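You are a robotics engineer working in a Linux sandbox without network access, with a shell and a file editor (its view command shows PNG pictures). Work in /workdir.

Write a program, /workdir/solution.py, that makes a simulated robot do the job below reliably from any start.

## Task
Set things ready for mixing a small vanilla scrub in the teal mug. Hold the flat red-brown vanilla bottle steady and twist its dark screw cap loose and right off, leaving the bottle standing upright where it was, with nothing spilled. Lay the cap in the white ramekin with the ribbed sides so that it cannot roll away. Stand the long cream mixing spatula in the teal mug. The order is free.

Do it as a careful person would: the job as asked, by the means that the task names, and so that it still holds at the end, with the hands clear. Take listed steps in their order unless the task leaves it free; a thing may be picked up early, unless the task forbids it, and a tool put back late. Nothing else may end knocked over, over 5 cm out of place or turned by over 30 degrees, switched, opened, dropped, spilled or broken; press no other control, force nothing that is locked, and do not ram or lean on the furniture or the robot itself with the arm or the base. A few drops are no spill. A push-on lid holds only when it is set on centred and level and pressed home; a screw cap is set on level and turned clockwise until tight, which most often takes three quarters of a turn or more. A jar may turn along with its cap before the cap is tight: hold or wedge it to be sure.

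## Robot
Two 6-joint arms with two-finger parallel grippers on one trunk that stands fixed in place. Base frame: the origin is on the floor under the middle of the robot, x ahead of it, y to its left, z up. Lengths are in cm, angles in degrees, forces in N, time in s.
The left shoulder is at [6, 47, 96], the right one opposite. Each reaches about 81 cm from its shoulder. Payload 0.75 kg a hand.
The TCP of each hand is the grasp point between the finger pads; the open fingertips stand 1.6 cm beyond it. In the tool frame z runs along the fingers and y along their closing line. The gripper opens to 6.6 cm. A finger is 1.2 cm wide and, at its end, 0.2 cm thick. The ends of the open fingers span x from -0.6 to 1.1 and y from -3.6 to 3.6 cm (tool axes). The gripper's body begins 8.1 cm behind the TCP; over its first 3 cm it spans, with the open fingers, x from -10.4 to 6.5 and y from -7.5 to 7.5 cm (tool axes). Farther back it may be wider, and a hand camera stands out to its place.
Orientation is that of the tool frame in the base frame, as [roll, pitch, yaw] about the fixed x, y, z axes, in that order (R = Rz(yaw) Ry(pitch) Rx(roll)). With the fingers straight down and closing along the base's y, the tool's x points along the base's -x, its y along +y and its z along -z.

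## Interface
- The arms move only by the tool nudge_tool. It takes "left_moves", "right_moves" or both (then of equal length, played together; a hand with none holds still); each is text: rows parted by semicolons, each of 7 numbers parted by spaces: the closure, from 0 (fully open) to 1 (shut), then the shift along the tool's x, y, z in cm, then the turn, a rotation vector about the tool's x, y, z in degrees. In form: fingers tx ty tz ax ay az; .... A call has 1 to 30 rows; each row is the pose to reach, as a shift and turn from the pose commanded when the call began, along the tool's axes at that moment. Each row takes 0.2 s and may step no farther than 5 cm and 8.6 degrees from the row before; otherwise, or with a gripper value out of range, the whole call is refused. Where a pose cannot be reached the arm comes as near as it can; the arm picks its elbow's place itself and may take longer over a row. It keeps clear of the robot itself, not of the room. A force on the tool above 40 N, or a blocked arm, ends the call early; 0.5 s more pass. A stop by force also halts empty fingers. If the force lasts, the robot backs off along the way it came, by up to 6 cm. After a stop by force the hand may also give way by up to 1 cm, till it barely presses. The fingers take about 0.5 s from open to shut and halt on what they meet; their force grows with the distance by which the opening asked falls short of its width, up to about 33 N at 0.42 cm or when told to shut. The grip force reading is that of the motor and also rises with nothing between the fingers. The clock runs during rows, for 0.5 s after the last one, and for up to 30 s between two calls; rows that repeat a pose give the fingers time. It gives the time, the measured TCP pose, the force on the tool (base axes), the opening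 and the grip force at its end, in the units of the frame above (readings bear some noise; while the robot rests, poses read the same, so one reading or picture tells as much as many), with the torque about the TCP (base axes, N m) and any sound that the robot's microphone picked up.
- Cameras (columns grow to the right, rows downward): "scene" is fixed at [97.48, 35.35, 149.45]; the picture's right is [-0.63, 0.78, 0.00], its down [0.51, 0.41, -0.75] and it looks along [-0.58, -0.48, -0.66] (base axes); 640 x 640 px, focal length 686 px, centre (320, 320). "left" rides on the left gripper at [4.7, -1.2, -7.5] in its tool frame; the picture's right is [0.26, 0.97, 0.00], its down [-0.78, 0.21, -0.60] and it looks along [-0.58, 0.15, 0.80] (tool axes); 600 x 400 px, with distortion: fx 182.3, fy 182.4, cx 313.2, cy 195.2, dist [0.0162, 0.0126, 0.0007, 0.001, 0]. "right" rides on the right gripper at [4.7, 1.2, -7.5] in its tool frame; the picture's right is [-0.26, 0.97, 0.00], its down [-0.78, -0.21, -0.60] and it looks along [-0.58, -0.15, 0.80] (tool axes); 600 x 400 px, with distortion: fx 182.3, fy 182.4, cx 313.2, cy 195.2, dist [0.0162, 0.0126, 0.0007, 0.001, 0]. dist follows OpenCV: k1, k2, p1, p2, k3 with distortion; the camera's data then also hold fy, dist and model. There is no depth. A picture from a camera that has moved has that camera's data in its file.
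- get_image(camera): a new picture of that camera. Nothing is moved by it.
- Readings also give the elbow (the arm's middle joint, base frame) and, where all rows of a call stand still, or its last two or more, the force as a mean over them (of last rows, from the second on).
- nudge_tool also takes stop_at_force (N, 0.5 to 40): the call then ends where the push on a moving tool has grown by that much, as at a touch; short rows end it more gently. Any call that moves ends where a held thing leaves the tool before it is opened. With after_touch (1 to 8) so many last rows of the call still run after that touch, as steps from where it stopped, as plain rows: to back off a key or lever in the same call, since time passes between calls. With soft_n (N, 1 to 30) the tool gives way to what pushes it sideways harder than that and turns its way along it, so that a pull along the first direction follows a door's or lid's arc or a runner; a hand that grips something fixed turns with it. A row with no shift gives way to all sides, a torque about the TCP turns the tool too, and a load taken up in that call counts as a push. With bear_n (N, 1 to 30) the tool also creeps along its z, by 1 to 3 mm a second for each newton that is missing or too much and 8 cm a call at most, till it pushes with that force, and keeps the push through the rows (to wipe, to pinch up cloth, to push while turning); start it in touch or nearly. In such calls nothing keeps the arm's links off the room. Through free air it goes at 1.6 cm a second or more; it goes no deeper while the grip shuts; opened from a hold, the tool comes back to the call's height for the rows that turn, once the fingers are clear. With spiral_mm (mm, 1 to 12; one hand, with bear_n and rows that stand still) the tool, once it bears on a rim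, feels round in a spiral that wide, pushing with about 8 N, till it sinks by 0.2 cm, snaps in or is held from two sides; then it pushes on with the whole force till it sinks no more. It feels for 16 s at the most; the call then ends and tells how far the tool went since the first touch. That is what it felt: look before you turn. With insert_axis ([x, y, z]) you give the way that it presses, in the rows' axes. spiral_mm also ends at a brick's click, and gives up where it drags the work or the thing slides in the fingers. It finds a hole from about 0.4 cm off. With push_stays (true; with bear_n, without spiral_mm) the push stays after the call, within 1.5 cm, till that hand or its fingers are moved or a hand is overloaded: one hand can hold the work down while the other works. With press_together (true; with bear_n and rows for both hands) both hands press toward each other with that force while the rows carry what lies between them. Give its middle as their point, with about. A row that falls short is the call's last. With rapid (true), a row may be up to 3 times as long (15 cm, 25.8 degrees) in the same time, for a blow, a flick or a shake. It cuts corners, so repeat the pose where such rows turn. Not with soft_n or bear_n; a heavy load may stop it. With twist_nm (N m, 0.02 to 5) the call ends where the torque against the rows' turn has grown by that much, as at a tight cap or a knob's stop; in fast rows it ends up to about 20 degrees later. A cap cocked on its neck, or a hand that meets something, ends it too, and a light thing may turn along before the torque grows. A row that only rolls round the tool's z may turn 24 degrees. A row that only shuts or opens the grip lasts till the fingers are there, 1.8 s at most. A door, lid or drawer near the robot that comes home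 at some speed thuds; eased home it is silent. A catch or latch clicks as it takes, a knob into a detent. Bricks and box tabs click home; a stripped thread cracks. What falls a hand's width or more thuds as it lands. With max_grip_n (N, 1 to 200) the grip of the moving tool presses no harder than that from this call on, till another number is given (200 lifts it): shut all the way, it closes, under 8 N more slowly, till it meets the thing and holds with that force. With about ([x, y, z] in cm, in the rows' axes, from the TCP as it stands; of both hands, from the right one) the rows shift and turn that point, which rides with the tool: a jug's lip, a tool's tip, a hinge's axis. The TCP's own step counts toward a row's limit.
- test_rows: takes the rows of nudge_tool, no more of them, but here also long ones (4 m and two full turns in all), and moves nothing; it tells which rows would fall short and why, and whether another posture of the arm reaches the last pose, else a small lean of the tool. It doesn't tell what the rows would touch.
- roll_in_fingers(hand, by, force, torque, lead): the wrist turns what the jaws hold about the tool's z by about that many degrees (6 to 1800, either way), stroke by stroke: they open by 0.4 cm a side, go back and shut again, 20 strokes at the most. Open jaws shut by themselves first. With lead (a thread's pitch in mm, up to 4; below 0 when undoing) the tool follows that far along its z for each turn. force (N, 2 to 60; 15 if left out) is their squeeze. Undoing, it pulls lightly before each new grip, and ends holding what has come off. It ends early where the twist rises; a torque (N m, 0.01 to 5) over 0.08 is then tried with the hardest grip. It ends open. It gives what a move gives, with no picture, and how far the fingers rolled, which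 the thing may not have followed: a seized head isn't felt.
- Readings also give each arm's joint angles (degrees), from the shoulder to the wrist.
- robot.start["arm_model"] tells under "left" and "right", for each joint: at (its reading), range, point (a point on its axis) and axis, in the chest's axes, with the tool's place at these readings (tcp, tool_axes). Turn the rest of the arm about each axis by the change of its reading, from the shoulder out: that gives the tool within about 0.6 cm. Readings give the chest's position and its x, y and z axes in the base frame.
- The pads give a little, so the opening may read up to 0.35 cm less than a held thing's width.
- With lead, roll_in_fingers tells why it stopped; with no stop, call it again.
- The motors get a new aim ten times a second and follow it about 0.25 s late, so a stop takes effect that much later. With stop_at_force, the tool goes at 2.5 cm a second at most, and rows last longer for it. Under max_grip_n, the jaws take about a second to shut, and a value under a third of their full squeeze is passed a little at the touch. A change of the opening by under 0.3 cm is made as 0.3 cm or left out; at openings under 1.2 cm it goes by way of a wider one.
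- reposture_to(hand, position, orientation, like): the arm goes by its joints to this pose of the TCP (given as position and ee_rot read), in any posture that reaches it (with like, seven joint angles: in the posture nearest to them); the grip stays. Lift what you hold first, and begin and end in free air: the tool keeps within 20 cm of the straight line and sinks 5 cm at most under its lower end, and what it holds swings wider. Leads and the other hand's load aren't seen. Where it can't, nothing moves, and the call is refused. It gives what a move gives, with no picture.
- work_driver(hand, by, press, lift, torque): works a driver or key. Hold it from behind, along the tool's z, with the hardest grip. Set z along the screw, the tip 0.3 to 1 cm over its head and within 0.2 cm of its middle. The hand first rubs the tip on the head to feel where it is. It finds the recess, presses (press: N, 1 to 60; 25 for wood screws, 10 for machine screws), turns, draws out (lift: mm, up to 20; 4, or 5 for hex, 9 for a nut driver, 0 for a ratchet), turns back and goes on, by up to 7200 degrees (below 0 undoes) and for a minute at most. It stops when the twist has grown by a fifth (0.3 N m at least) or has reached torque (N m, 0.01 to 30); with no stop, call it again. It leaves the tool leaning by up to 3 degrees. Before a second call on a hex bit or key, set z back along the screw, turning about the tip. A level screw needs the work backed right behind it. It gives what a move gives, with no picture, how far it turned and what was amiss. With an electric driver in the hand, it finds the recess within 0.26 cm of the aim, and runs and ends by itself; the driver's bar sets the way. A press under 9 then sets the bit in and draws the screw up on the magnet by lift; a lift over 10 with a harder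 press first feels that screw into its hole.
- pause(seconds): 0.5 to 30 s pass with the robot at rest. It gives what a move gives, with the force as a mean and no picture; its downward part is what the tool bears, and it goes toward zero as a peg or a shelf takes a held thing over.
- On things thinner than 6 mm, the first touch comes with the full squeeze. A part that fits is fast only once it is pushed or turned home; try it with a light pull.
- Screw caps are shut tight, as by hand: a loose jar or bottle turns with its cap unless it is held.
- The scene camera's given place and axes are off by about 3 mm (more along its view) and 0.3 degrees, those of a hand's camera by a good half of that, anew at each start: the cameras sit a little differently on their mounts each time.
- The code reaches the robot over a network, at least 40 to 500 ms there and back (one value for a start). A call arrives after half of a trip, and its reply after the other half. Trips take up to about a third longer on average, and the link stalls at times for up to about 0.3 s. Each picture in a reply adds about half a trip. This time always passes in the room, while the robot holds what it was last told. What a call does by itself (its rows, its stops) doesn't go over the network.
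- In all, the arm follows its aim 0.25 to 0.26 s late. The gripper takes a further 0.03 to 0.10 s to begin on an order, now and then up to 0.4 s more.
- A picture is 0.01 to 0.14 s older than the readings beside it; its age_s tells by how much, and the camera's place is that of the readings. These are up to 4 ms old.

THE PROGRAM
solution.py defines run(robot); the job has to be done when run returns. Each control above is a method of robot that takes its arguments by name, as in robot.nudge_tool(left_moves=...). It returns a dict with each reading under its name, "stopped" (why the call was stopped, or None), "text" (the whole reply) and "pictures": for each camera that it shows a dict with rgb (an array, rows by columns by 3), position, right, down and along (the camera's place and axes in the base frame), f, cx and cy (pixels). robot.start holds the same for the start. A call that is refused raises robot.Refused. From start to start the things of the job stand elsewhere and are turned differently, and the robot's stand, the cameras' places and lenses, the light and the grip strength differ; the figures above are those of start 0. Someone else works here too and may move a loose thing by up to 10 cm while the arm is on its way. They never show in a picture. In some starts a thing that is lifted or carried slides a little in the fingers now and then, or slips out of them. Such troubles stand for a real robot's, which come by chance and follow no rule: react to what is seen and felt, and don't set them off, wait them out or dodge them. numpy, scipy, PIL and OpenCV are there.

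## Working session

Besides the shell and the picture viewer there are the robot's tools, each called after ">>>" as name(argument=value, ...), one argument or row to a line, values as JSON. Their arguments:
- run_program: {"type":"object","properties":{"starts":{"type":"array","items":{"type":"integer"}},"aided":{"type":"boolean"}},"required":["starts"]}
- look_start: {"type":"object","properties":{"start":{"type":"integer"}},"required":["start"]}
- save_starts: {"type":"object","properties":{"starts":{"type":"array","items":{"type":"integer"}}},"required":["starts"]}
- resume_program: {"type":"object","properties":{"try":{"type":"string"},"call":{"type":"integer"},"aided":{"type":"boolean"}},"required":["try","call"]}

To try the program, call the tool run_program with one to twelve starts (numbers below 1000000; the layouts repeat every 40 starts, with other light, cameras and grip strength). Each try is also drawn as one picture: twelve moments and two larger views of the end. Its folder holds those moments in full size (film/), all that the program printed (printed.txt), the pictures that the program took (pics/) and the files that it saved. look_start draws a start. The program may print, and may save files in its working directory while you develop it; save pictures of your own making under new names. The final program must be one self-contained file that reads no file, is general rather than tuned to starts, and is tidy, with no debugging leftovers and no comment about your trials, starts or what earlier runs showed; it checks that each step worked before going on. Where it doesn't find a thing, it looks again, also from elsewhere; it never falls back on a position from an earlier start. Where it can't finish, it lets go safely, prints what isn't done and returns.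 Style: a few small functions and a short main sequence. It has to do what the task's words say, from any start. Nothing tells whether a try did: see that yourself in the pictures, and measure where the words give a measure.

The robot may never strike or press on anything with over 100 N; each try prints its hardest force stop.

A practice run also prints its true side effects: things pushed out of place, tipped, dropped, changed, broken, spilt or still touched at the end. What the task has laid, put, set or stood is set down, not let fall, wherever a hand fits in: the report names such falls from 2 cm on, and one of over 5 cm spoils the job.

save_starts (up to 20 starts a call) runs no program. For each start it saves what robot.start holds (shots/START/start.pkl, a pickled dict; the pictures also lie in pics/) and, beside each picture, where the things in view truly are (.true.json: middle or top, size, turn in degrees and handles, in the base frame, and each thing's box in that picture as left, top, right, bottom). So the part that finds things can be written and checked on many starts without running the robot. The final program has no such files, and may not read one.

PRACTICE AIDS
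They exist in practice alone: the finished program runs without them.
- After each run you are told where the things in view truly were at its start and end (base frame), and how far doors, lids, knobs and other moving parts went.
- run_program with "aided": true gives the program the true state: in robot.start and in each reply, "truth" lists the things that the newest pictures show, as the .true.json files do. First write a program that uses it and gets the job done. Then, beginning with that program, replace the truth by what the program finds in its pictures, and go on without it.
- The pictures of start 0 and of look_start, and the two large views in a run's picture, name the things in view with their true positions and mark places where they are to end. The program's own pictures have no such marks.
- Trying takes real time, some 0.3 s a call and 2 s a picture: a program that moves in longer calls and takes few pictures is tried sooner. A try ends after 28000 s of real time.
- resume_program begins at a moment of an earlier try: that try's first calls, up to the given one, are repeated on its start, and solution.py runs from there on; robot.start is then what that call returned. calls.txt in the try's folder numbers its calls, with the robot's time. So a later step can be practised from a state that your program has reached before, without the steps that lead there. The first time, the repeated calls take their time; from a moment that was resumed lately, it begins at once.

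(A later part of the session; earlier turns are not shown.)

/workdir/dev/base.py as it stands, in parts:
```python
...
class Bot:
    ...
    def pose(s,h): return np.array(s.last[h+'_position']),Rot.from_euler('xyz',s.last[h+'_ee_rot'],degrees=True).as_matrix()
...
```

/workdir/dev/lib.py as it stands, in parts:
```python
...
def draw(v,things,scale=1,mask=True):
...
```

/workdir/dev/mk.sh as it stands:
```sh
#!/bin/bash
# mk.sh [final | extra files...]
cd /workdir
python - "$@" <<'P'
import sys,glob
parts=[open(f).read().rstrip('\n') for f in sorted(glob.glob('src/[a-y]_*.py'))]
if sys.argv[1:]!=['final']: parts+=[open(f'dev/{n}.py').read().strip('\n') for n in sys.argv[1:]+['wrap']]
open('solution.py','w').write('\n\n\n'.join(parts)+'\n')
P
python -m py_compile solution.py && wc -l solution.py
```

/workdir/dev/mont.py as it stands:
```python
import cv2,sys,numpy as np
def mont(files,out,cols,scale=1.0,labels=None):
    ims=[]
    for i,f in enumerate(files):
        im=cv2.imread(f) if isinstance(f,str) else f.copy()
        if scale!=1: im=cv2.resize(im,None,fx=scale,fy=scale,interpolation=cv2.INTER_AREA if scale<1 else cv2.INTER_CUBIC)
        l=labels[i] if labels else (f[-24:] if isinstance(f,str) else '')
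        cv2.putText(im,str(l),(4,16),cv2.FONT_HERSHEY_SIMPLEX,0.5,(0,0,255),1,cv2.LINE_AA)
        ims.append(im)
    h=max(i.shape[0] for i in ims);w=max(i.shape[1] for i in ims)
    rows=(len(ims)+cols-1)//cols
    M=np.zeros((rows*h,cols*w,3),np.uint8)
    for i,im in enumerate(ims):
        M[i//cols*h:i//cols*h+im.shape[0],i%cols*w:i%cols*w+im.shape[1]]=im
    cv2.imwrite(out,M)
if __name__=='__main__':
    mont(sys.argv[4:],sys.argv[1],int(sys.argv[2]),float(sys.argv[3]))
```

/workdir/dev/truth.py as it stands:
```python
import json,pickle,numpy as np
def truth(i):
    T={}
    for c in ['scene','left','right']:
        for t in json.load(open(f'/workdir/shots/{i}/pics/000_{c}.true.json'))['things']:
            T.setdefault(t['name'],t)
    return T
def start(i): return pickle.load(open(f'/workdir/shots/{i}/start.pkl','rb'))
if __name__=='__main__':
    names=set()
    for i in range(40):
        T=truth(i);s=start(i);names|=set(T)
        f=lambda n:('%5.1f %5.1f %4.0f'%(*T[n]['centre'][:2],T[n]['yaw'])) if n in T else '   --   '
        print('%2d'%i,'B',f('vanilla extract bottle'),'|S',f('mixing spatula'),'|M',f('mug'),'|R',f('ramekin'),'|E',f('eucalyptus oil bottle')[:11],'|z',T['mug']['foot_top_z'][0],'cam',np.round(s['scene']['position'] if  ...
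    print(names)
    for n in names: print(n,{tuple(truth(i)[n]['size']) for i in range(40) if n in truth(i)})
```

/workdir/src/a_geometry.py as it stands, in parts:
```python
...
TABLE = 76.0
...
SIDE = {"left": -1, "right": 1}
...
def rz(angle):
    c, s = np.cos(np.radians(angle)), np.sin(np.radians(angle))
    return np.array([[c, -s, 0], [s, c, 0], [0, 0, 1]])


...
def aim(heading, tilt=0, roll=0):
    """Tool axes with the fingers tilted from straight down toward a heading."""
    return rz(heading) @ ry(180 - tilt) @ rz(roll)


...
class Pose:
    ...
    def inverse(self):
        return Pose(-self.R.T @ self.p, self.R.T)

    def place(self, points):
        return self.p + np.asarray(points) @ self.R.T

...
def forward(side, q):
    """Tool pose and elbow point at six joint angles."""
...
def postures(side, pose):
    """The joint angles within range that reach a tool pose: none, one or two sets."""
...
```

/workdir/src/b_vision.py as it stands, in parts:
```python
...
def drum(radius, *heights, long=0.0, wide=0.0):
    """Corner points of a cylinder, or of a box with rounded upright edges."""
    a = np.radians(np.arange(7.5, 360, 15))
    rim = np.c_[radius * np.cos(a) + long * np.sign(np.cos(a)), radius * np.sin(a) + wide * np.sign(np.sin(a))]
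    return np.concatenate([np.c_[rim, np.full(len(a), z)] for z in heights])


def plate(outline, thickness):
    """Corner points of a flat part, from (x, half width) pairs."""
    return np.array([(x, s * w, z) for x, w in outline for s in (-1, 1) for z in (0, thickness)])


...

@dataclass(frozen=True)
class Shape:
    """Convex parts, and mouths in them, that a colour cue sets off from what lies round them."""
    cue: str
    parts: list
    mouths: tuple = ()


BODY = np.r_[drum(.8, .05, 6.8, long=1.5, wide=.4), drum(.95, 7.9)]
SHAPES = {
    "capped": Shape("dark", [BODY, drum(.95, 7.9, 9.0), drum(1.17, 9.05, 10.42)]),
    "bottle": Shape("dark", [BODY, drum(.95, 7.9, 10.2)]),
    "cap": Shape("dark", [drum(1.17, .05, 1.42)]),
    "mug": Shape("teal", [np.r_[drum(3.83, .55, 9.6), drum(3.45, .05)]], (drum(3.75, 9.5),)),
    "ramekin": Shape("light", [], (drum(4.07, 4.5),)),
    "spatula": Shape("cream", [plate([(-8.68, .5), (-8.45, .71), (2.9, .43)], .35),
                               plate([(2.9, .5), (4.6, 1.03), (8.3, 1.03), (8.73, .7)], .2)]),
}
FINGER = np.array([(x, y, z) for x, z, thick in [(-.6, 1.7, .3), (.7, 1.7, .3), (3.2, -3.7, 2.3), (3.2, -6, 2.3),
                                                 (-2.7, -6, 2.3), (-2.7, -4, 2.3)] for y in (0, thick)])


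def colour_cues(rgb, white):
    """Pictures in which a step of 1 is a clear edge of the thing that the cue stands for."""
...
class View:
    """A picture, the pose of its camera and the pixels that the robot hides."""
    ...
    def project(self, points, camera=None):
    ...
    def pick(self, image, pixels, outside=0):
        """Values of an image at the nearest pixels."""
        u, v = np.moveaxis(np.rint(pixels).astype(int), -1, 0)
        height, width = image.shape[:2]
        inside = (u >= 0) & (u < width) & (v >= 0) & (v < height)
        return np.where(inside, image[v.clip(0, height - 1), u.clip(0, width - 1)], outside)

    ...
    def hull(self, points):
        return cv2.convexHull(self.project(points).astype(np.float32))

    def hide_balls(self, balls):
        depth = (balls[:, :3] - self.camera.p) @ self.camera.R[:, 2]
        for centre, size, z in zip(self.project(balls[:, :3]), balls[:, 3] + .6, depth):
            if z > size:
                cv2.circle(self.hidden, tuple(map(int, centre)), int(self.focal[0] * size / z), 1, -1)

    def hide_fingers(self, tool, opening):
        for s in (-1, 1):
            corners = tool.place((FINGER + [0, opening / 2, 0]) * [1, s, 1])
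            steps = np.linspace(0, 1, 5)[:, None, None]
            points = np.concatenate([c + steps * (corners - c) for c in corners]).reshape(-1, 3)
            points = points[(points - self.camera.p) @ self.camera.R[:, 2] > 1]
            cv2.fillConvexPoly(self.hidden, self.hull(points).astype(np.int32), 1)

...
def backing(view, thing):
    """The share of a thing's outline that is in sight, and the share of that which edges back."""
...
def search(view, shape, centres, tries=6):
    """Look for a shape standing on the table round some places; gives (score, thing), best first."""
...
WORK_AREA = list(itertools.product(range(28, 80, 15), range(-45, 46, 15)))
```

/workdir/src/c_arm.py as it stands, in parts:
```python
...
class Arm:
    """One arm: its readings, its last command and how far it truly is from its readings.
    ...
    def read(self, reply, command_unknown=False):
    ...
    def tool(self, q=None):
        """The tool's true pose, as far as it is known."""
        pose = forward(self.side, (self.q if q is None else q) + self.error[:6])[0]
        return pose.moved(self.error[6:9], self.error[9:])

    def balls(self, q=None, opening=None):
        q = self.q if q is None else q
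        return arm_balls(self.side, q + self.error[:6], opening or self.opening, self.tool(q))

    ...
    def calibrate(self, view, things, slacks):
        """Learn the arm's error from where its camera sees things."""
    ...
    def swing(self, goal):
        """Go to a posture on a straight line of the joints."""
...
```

View /workdir/dev/z.png

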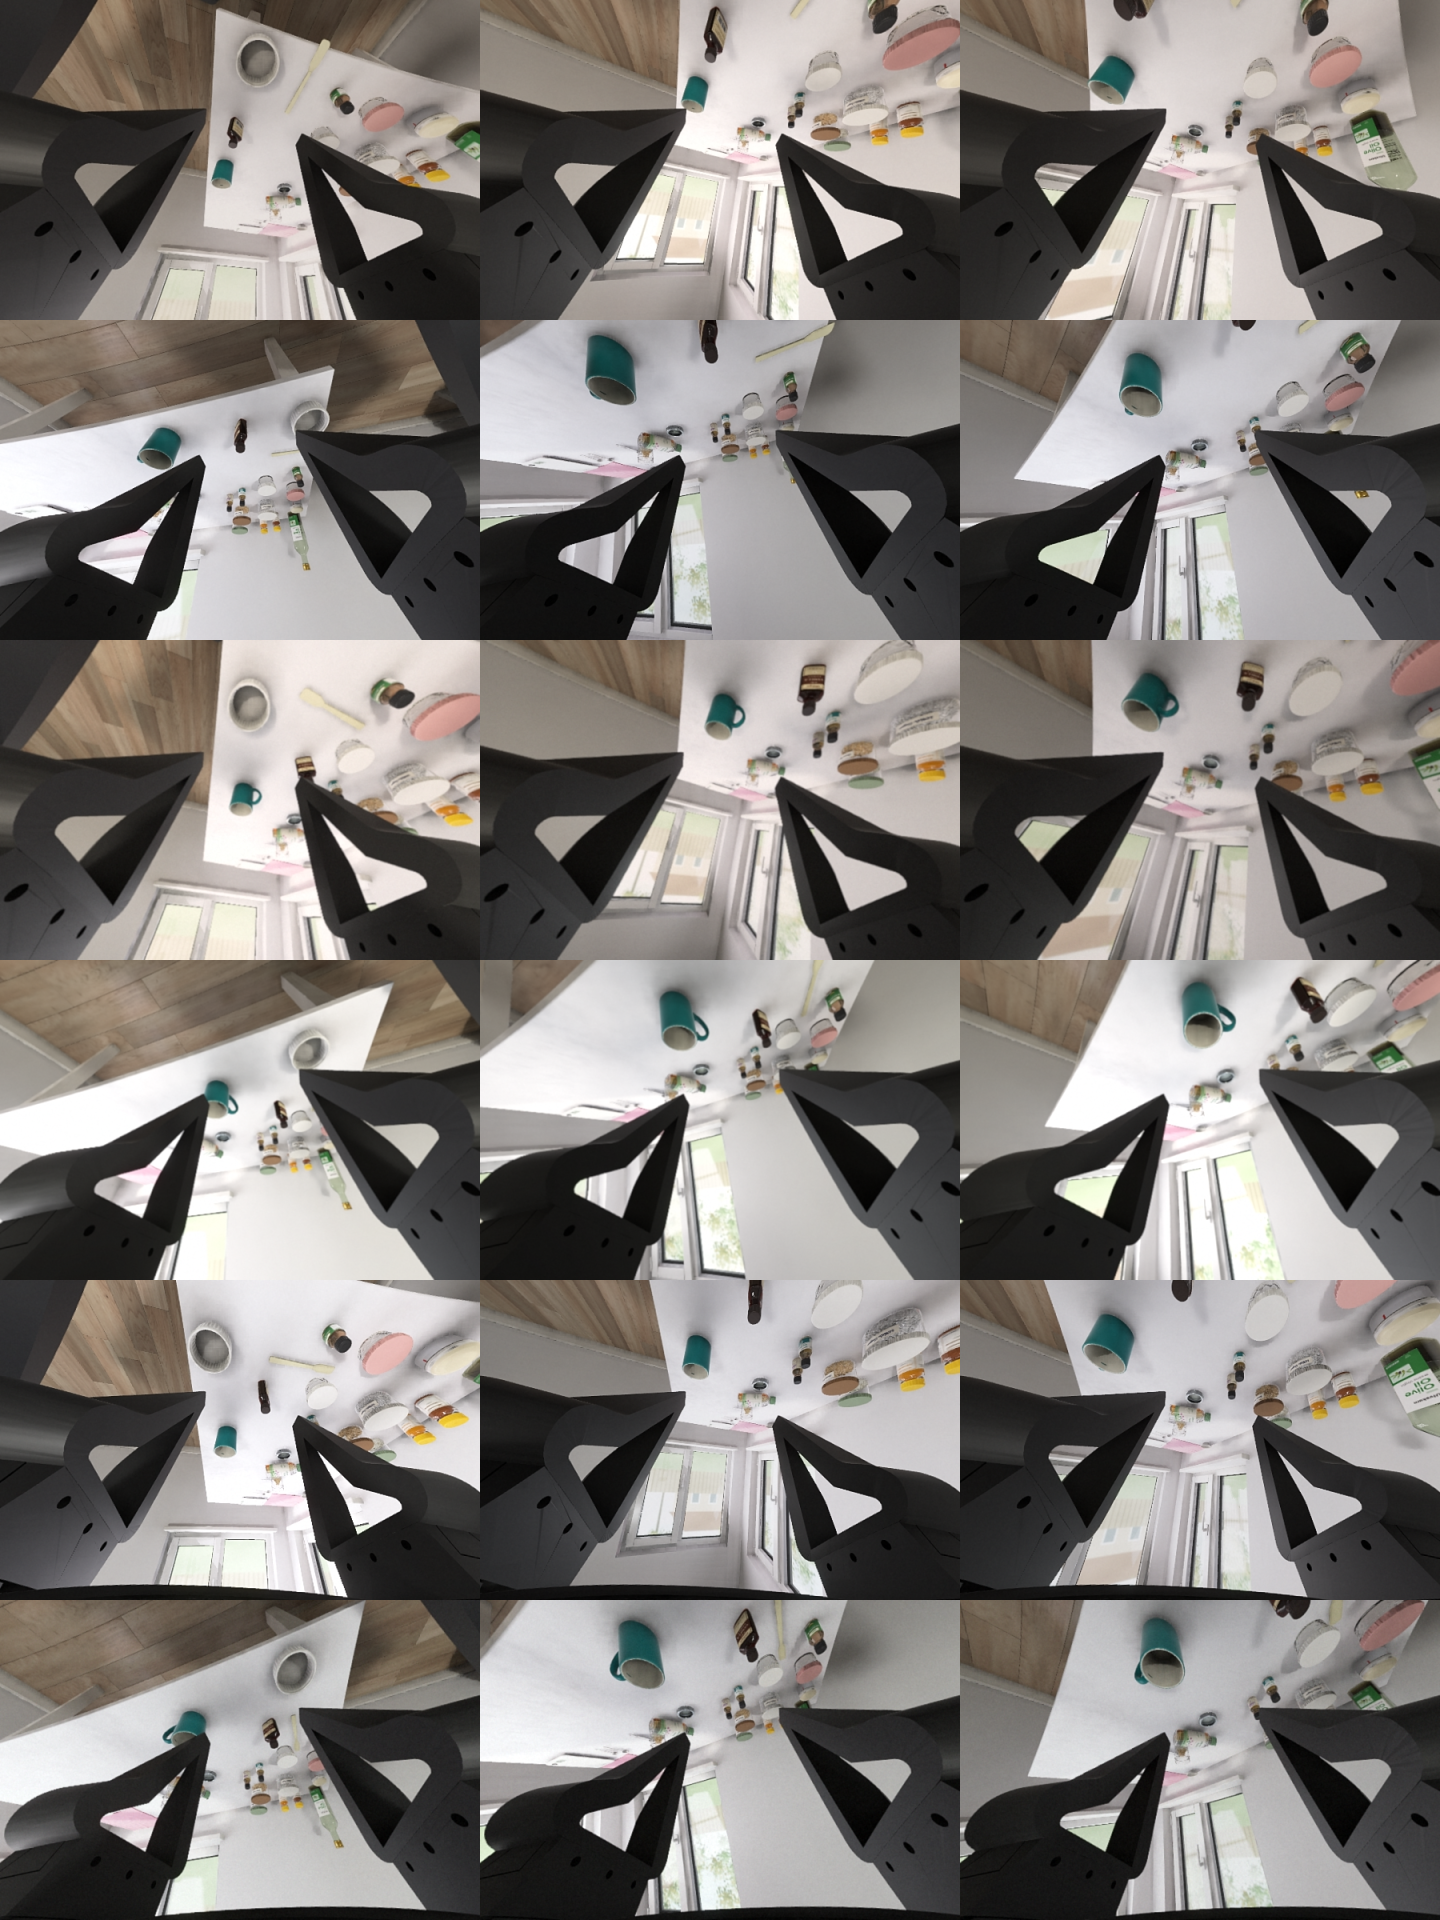

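```bash
cd /workdir; cat > src/d_map.py <<'E'
# ---------------------------------------------------------------- the table and what else stands on it

GRID = np.moveaxis(np.mgrid[15:100:1., -60:60:1., TABLE:TABLE + 36], 0, -1)
CLUTTER_HEIGHTS = 6, 11


def bare_table(view):
    """The pixels of the widest smooth, light and colourless patch of a picture."""
    colour = cv2.GaussianBlur(view.rgb, (0, 0), 1.2) / view.white
    light = colour.mean(2).clip(.05)
    tint = np.ptp(colour, axis=2) / light
    slope = np.hypot(*np.gradient(np.log(light)))
    plain = (light > .5) & (tint < .09) & (slope < .012) & (view.hidden == 0)
    patches, _ = ndimage.label(ndimage.binary_opening(plain, iterations=3))
    sizes = np.bincount(view.pick(patches, view.project(GRID[10:60, 30:90, 0])).ravel(), minlength=2)
    return ndimage.binary_dilation(patches == sizes[1:].argmax() + 1, iterations=2)
E
cat > dev/t6.py <<'E'
from lib import *
class R0:
    def __init__(s,st): s.start=st
def views(rn):
    L=pickle.load(open(f'/workdir/runs/{rn}/log.pkl','rb'));arms={h:Arm(R0(L[0][2]),h) for h in SIDE};V=[];things=None
    for n,k,o in L[1:]:
        if n!='get_image':
            for a in arms.values(): a.read(o)
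            continue
        c=k['camera'];v=View(o['pictures'][c])
        for h,a in arms.items():
            if h==c: v.camera=a.tool()@forward(h,a.q)[0].inverse()@v.camera;v.hide_fingers(a.tool(),a.opening)
            else: v.hide_balls(a.balls())
        if c=='scene': things=[search(v,s,WORK_AREA)[0][1] for s in('capped','mug','ramekin','spatula')]
        else:
            t=time.time();arms[c].calibrate(v,things,[np.array([.1,.1,0,0,0,1])]*4)
            print(rn,c,'%.1fs'%(time.time()-t),arms[c].error.round(1),np.round([backing(v,t) for t in things],1).ravel())
        V.append(v)
    return V,things
if __name__=='__main__':
    ims=[]
    for i in sys.argv[1:]:
        V,things=views(f'006_start{i}')
        for v in [V[0],V[1],V[3],V[4],V[5]]:
            im=draw(v,things);b=bare_table(v);im[b]=im[b]*[.7,1,.7];ims.append(im if im.shape[0]==400 else cv2.resize(im,(400,400)))
    mont(ims,'z.png',5,.66)
E
cd dev; python t6.py 0 4 12 34
```

```text
006_start0 left 0.2s [-0.4 -0.1 -0.2  0.2  0.6 -0.6  0.2  0.   0.1  0.   0.1 -0.1] [1.  1.  1.  0.5 1.  0.9 1.  1. ]
006_start0 left 0.2s [-0.2 -0.1 -0.2  0.1  0.6 -0.3  0.2  0.1  0.1 -0.   0.2 -0.2] [1.  0.9 1.  0.6 0.  0.  0.1 1. ]
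006_start0 left 0.2s [-0.3 -0.  -0.3  0.1  0.6 -0.3  0.2  0.1  0.1 -0.1  0.3 -0.1] [0.3 0.9 0.4 0.9 0.  0.  0.  0. ]
006_start0 right 0.2s [ 0.7  0.2 -0.2 -1.1 -1.8 -2.1  0.   0.2 -0.  -0.1 -0.1  0.1] [1.  0.9 0.6 0.8 0.5 0.9 0.5 1. ]
006_start0 right 0.2s [ 0.8  0.2 -0.2 -1.3 -1.9 -2.1 -0.1  0.3 -0.  -0.1 -0.3 -0. ] [0.6 0.9 1.  0.6 0.  0.  1.  1. ]
006_start0 right 0.2s [ 0.7  0.2 -0.1 -1.2 -1.9 -2.1 -0.   0.3 -0.  -0.1 -0.3  0. ] [0.1 1.  1.  0.6 0.  0.  0.1 1. ]
006_start4 left 0.2s [-0.4 -0.2  0.   1.1 -0.2  0.1  0.   0.2 -0.  -0.2  0.  -0. ] [0.6 1.  1.  0.4 1.  0.8 1.  1. ]
006_start4 left 0.2s [-0.3 -0.3  0.1  1.1 -0.3  0.3  0.   0.4 -0.  -0.4  0.1 -0.2] [1.  1.  1.  0.5 0.  0.  0.  0. ]
006_start4 left 0.2s [-0.4 -0.3  0.2  1.2 -0.5  0.4  0.1  0.5 -0.  -0.4 -0.2 -0.1] [1.  0.9 1.  0.4 0.  0.  0.  0. ]
006_start4 right 0.2s [-0.1 -0.2 -0.4 -0.6 -0.4  2.   0.   0.2  0.1 -0.1  0.  -0.1] [1.  0.9 0.7 0.6 0.7 0.8 0.  0. ]
006_start4 right 0.2s [ 0.6 -0.2 -0.2 -1.3 -0.7  2.8 -0.1  0.3  0.1 -0.2  0.   0.1] [1.  0.9 1.  0.5 0.  0.  0.7 1. ]
006_start4 right 0.2s [ 0.5 -0.1 -0.2 -1.3 -0.8  2.8 -0.1  0.2  0.1 -0.3  0.   0.1] [1.  0.9 1.  0.5 0.  0.  0.  0. ]
006_start12 left 0.2s [-0.2  0.1  0.   1.8  0.6  1.3  0.  -0.   0.  -0.   0.1  0.1] [1.  0.9 1.  0.4 0.7 1.  1.  0.9]
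006_start12 left 0.2s [-0.4  0.1 -0.2  1.9  0.9  1.   0.1 -0.1  0.1 -0.   0.   0.2] [1.  0.9 1.  0.5 0.6 1.  0.4 0.9]
006_start12 left 0.2s [-0.4  0.2 -0.3  1.9  0.8  0.9  0.1 -0.1  0.1  0.1  0.2  0.1] [1.  1.  0.3 0.8 0.  0.  0.1 0.9]
006_start12 right 0.2s [ 0.1 -0.9 -0.4  2.4  2.  -1.7 -0.  -0.2  0.1  0.1  0.2  0.1] [1.  0.8 0.  0.  1.  0.7 1.  1. ]
006_start12 right 0.2s [-0.3 -1.  -0.   3.   1.7 -2.   0.2 -0.5  0.1  0.1  0.4  0.5] [1.  0.9 1.  0.5 0.2 1.  0.7 0.9]
006_start12 right 0.2s [-0.3 -0.9 -0.   3.   1.5 -2.   0.1 -0.5  0.   0.1  0.3  0.4] [1.  0.9 1.  0.5 0.  0.  0.3 0.9]
006_start34 left 0.2s [ 0.7 -0.4 -0.5 -2.2  0.3 -3.4  0.1 -0.2  0.1  0.2 -0.1 -0.2] [1.  0.9 1.  0.5 1.  0.7 1.  0.4]
006_start34 left 0.2s [ 1.1 -0.4 -0.2 -2.5 -0.1 -3.  -0.  -0.2  0.1  0.3  0.1 -0.3] [0.6 0.9 1.  0.6 0.  0.  0.  0. ]
006_start34 left 0.2s [ 1.  -0.2 -0.2 -2.7 -0.3 -3.1 -0.2 -0.1  0.   0.5 -0.1 -0.3] [0.3 0.9 0.8 0.7 0.  0.  0.  0. ]
006_start34 right 0.2s [-0.4 -0.3 -0.2  0.8 -0.5  2.3  0.  -0.   0.   0.1  0.  -0.1] [1.  0.9 0.4 0.8 1.  0.9 0.7 0.4]
006_start34 right 0.2s [-0.1 -0.3 -0.1  0.6 -0.7  2.8 -0.  -0.2  0.   0.1  0.3  0.1] [1.  0.9 1.  0.5 0.  0.  0.4 0.8]
006_start34 right 0.2s [-0.1 -0.3 -0.1  0.6 -0.7  2.9  0.1 -0.1  0.   0.   0.3  0.1] [0.3 0.9 1.  0.6 0.  0.  0.  0. ]
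```

View /workdir/dev/z.png

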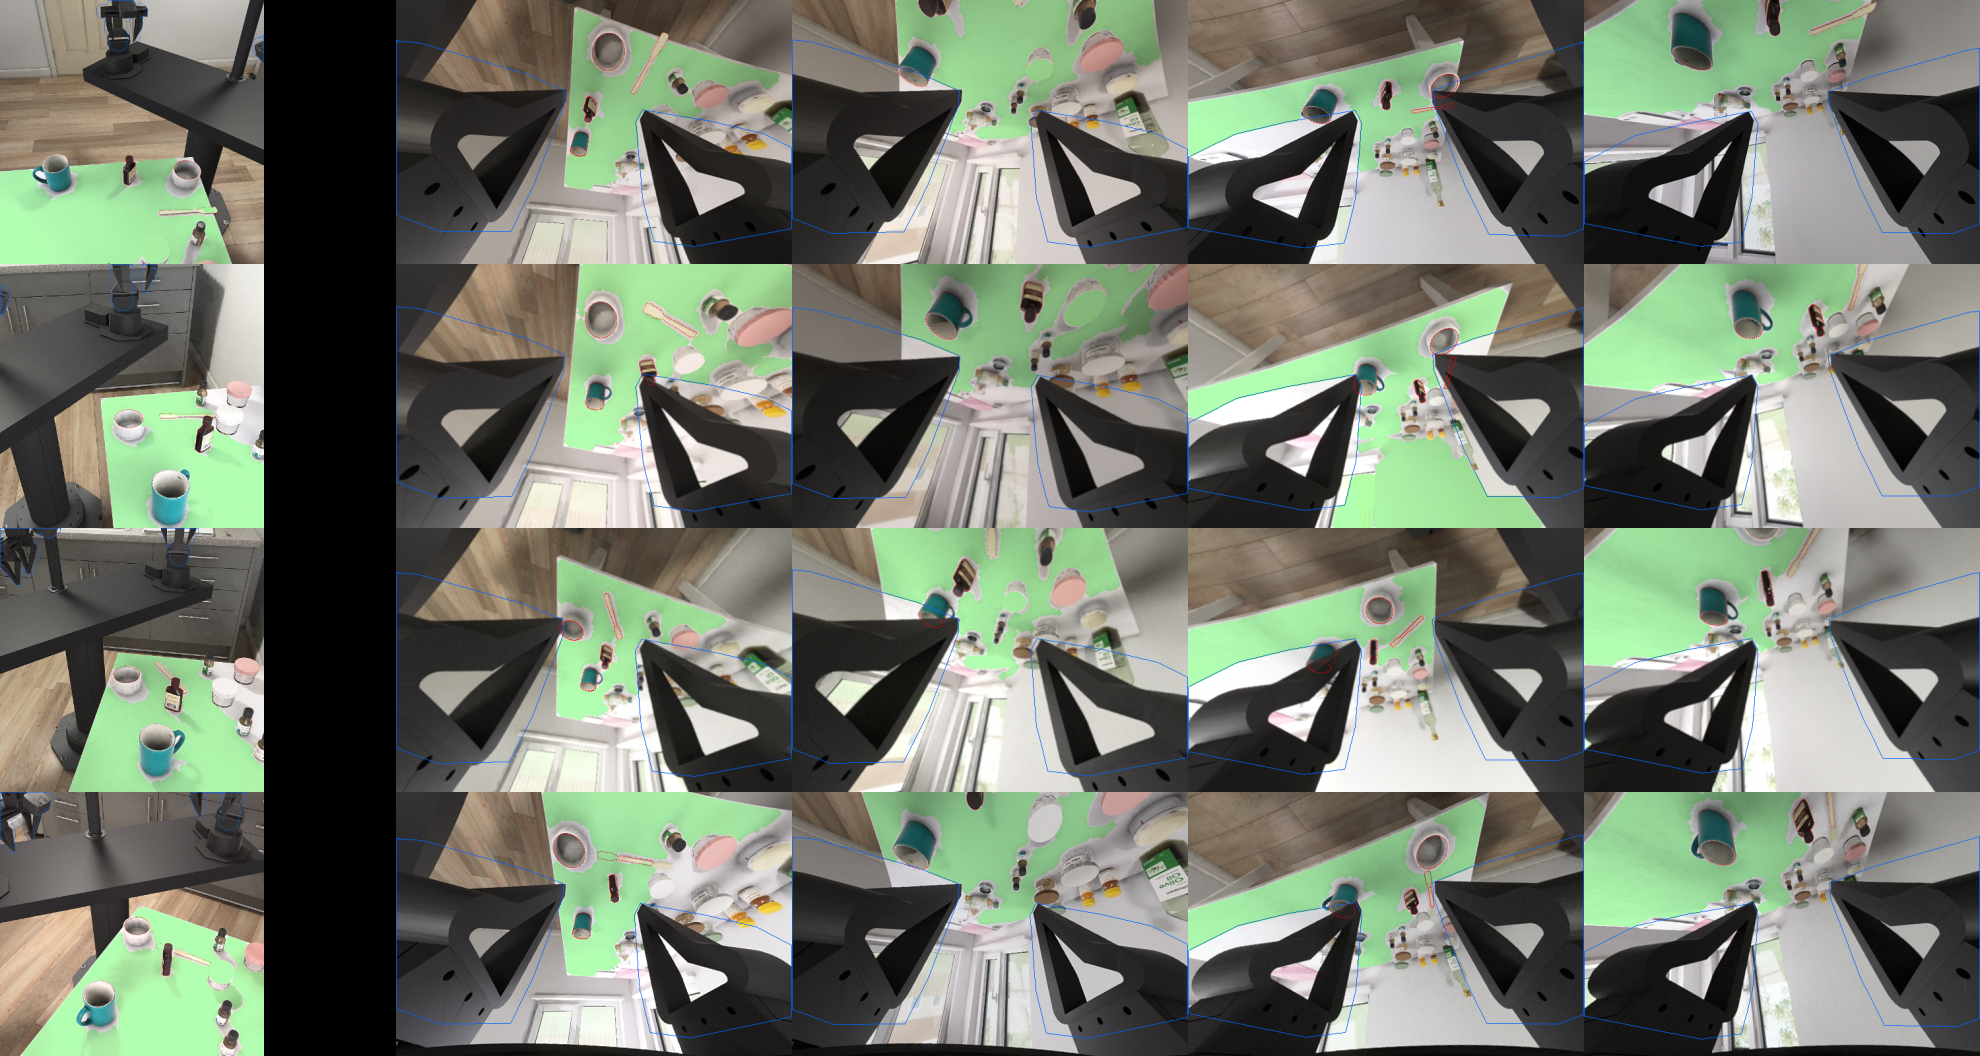

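```bash
cd /workdir/dev; cat > t7.py <<'E'
from t6 import *
import os
def jar(i):
    e=truth(i)['eucalyptus oil bottle'];return (np.array([*e['centre'][:2],0])+rz(e['yaw']+70)@[4,-12.5,79])
def detail(v):
    c=v.rgb/v.white;l=np.log(c.mean(2).clip(.05))
    g=lambda x,s:cv2.GaussianBlur(x,(0,0),s)
    return g(abs(g(l,.9)-g(l,2.)),1.)
if __name__=='__main__':
  VV=[]
  for i in(0,4,12,34):
    V,things=views(f'006_start{i}');VV+=[(i,v) for v in V[:2]+V[3:4]+V[5:6]]
  VV+=[(i,View(start(i)['pictures']['scene'])) for i in range(1,40)]
  ims=[];lab=[]
  for i,v in VV:
    u=v.project(jar(i)).astype(int);H,W=v.hidden.shape
    if not(0<u[0]<W and 0<u[1]<H): continue
    d=detail(v);n=np.median(d[bare_table(v)])
    crop=lambda im:cv2.getRectSubPix(im,(130,130),tuple(map(float,u)))
    ims.append(np.concatenate([crop(v.rgb[...,::-1].astype(np.uint8).copy()),crop(cv2.applyColorMap((d/.012*255).clip(0,255).astype(np.uint8),cv2.COLORMAP_JET))],1));lab.append('%d %.4f'%(i,n))
  mont(ims[:42],'z.png',6,1.2,lab)
E
python t7.py >/dev/null
```

```text
(no output)
```

View /workdir/dev/z.png

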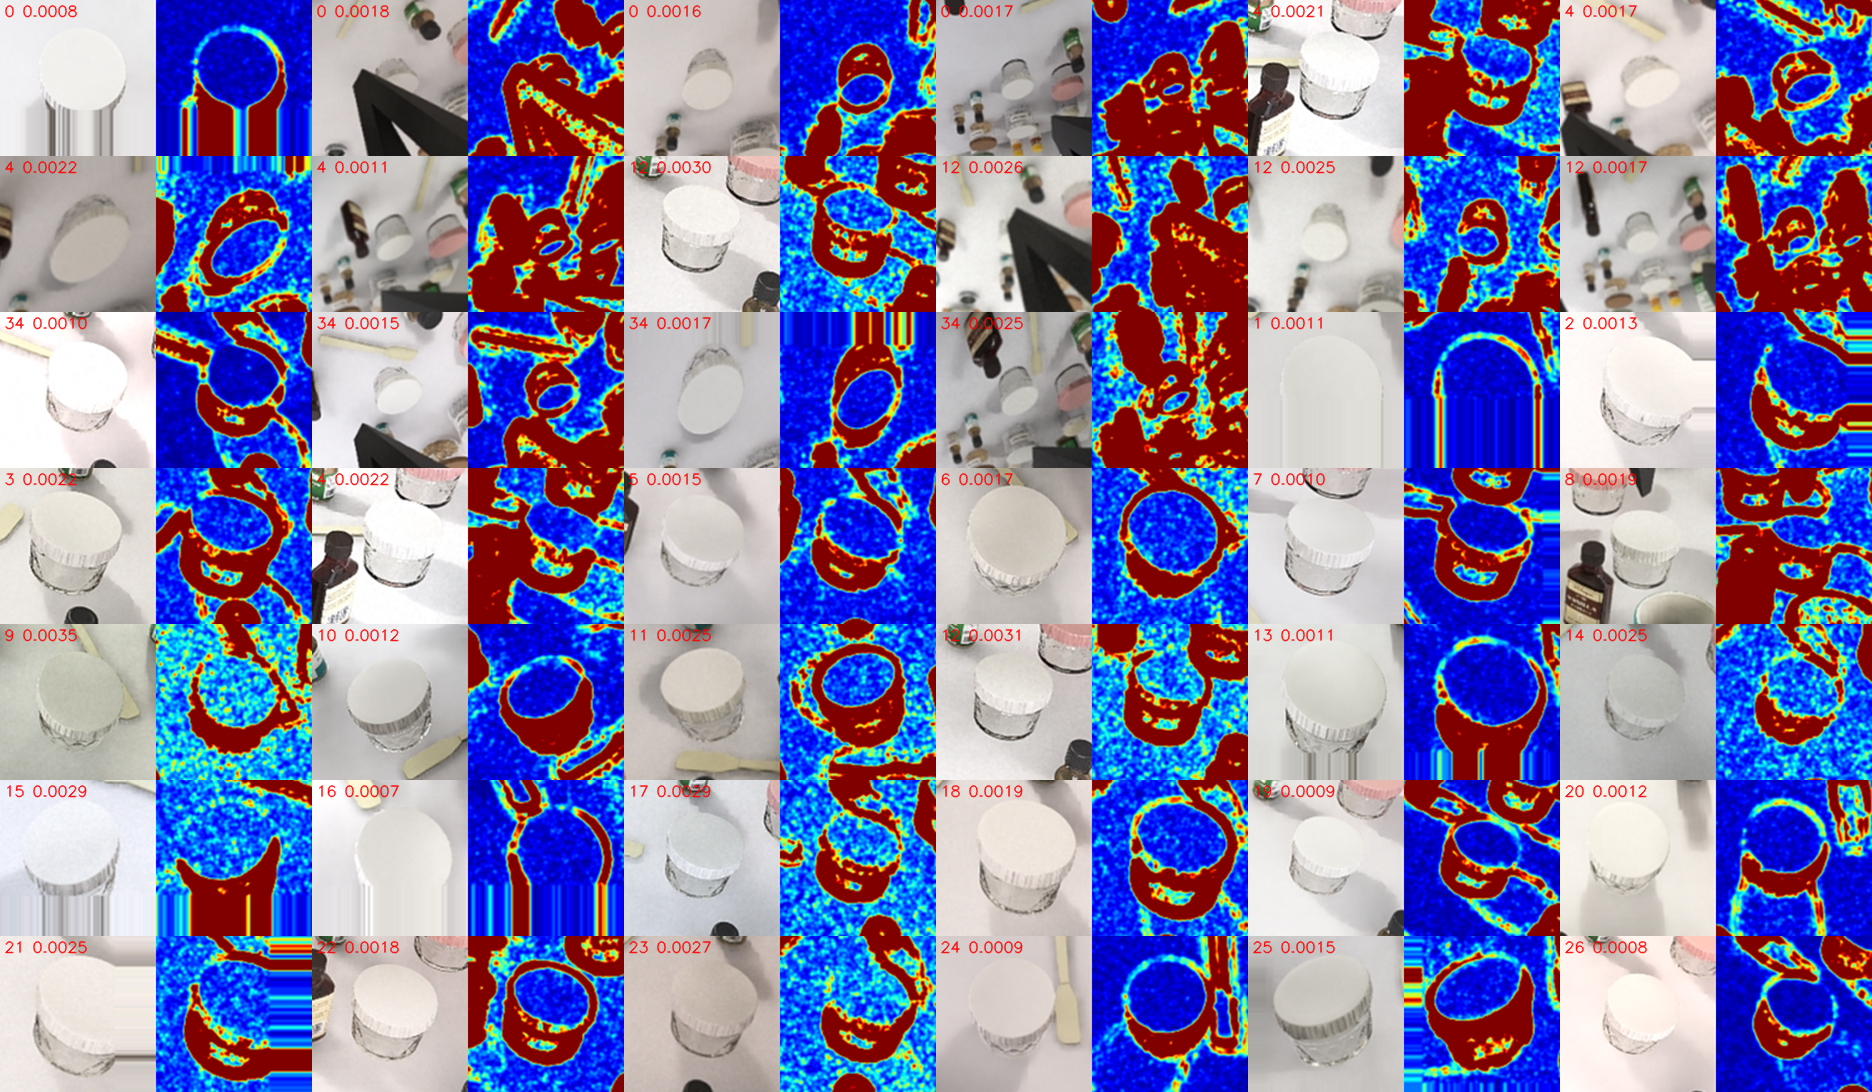

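```bash
cd /workdir; cat > src/d_map.py <<'E'
# ---------------------------------------------------------------- the table and what else stands on it

GRID = np.moveaxis(np.mgrid[15:100:1., -60:60:1., TABLE:TABLE + 12], 0, -1)
LOWEST_CLUTTER = 6


def bare_table(view):
    """The pixels of the widest smooth, light and colourless patch of a picture."""
    colour = cv2.GaussianBlur(view.rgb, (0, 0), .9) / view.white
    light = colour.mean(2).clip(.05)
    pale = (light > .45) & (np.ptp(colour, axis=2) < .1 * light) & (view.hidden == 0)
    detail = cv2.GaussianBlur(abs(np.log(light / cv2.GaussianBlur(light, (0, 0), 1.8))), (0, 0), 1)
    smooth = pale & (detail < .004 + 1.5 * np.median(detail[pale]))
    patches, _ = ndimage.label(ndimage.binary_opening(smooth, iterations=4))
    sizes = np.bincount(view.pick(patches, view.project(GRID[10:60, 30:90, 0])).ravel(), minlength=2)
    return ndimage.binary_dilation(patches == sizes[1:].argmax() + 1, iterations=4, mask=pale)


def map_table(views, things):
    """Which cells of the grid are table, and how high unknown things may stand on each."""
    free, busy = np.zeros((2, *GRID.shape[:3]), int)
    for view in views:
        pixels, bare, unknown = view.project(GRID), bare_table(view), view.hidden.copy()
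        for thing in things:
            corners = np.concatenate([*SHAPES[thing.shape].parts, *SHAPES[thing.shape].mouths])
            cv2.fillConvexPoly(unknown, view.hull(thing.pose.place(np.r_[corners, corners * [1, 1, 0]])).astype(int), 1)
        free += view.pick(bare, pixels)
        busy += view.pick(~bare & ~ndimage.binary_dilation(unknown, iterations=5), pixels)
    table = np.zeros(GRID.shape[:2], np.uint8)
    cv2.fillConvexPoly(table, cv2.convexHull(np.argwhere(free[..., 0] >= 2)[:, ::-1]), 1)
    column = np.cumprod(free == 0, 2)
    taken = ndimage.binary_erosion(table) & ((column * busy).sum(2) >= 4)
    for thing in things:
        taken &= gap_to(thing, GRID[..., 0, :], True) > 1.5
    return table > 0, taken * column.sum(2).clip(LOWEST_CLUTTER)


def gap_to(thing, points, filled=False):
    """Distance from points to a thing, taken as a rounded box that may be hollow."""
    long, wide, radius, height, hollow = SHAPES[thing.shape].bulk
    x, y, z = np.moveaxis(thing.pose.inverse().place(points), -1, 0)
    across = np.hypot((abs(x) - long).clip(0), (abs(y) - wide).clip(0)) - radius
    if hollow and not filled:
        across = abs(across + .2) - .2
    above = abs(z - height / 2) - height / 2
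    return np.hypot(across.clip(0), above.clip(0)) + np.maximum(across, above).clip(None, 0)
E
python - <<'E'
s=open('/workdir/src/b_vision.py').read()
a=s.index('@dataclass(frozen=True)\nclass Shape');b=s.index('FINGER =')
s=s[:a]+'''@dataclass(frozen=True)
class Shape:
    """Convex parts, and mouths in them, that a colour cue sets off from what lies round them.

    The bulk is a rounded box round it all: half length and half width of its core, radius, height, hollow.
    """
    cue: str
    bulk: tuple
    parts: list
    mouths: tuple = ()


BODY = np.r_[drum(.8, .05, 6.8, long=1.5, wide=.4), drum(.95, 7.9)]
SHAPES = {
    "capped": Shape("dark", (1.2, 0, 1.25, 10.5, False), [BODY, drum(.95, 7.9, 9.0), drum(1.17, 9.05, 10.42)]),
    "bottle": Shape("dark", (1.2, 0, 1.25, 10.2, False), [BODY, drum(.95, 7.9, 10.2)]),
    "cap": Shape("dark", (0, 0, 1.2, 1.5, False), [drum(1.17, .05, 1.42)]),
    "mug": Shape("teal", (0, 0, 3.9, 9.5, True), [np.r_[drum(3.83, .55, 9.6), drum(3.45, .05)]], (drum(3.75, 9.5),)),
    "ramekin": Shape("light", (0, 0, 4.45, 4.6, True), [], (drum(4.07, 4.5),)),
    "spatula": Shape("cream", (7.8, 0, 1, .5, False), [plate([(-8.68, .5), (-8.45, .71), (2.9, .43)], .35),
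                                                       plate([(2.9, .5), (4.6, 1.03), (8.3, 1.03), (8.73, .7)], .2)]),
}
'''+s[b:]
open('/workdir/src/b_vision.py','w').write(s)
E
cat > dev/e5.py <<'E'
def run(robot):
    arms={h:Arm(robot,h) for h in SIDE}
    for h,a in arms.items(): a.swing(a.postures(Pose(np.array([26,-27.*SIDE[h],110]),aim(45*SIDE[h],0)))[0])
    robot.get_image(camera='scene')
    for h,a in arms.items():
        s=SIDE[h];rest=a.q
        for x,y,z,hd,tl in[(35,-8,107,45,12),(50,-20,107,30,15),(46,-3,106,45,25)]:
            P=Pose(np.array([x,y*s,z*1.]),aim(hd*s,tl));a.swing(a.postures(P)[0])
            robot.get_image(camera=h)
        a.swing(rest)
E
bash dev/mk.sh e5
cat > dev/t8.py <<'E'
from t6 import *
def clutter(i):
    T=truth(i);e=T['eucalyptus oil bottle'];a=e['yaw']+70;o=np.array([*e['centre'][:2],0])
    tf=lambda x,y:(o+rz(a)@[x-51.5,y-12.5,0])[:2]
    return [(*tf(51.5,12.5),1.6,84.3),(*tf(55.5,0),3.7,81.9),(*tf(63,11.5),3.7,81.9),(*tf(60,-11.5),1.6,84.3),(*tf(63.5,-18.5),1.6,84.3),(*tf(58.5,-35),3.7,77.6),(*tf(75.5,-2.6),4.8,84),(*tf(77.5,12.4),3.1,81)]
def mapim(i,table,H,things,k=6):
    im=cv2.applyColorMap((H*20).astype(np.uint8),cv2.COLORMAP_JET);im[H==0]=255;im[~table]=90
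    im=cv2.resize(im[5:75,20:105],None,fx=k,fy=k,interpolation=cv2.INTER_NEAREST)
    px=lambda x,y:(int((y+40.5)*k),int((x-19.5)*k))
    for x,y,r,z in clutter(i%40): cv2.circle(im,px(x,y),int(r*k),(0,0,0),2)
    for t in things:
        S=SHAPES[t.shape];P=t.pose.place(np.concatenate([*S.parts,*S.mouths]))
        cv2.polylines(im,[cv2.convexHull(np.array([px(*p[:2]) for p in P]))],True,(255,0,255),1)
    return im
if __name__=='__main__':
    ims=[]
    for rn in sys.argv[1:]:
        V,things=views(rn);t=time.time();table,H=map_table(V[1:],things);print('map',time.time()-t,file=sys.stderr)
        ims.append(mapim(int(rn.split('start')[1]),table,H,things))
    mont(ims,'z.png',4,.9,sys.argv[1:])
E
```

```text
626 solution.py
```

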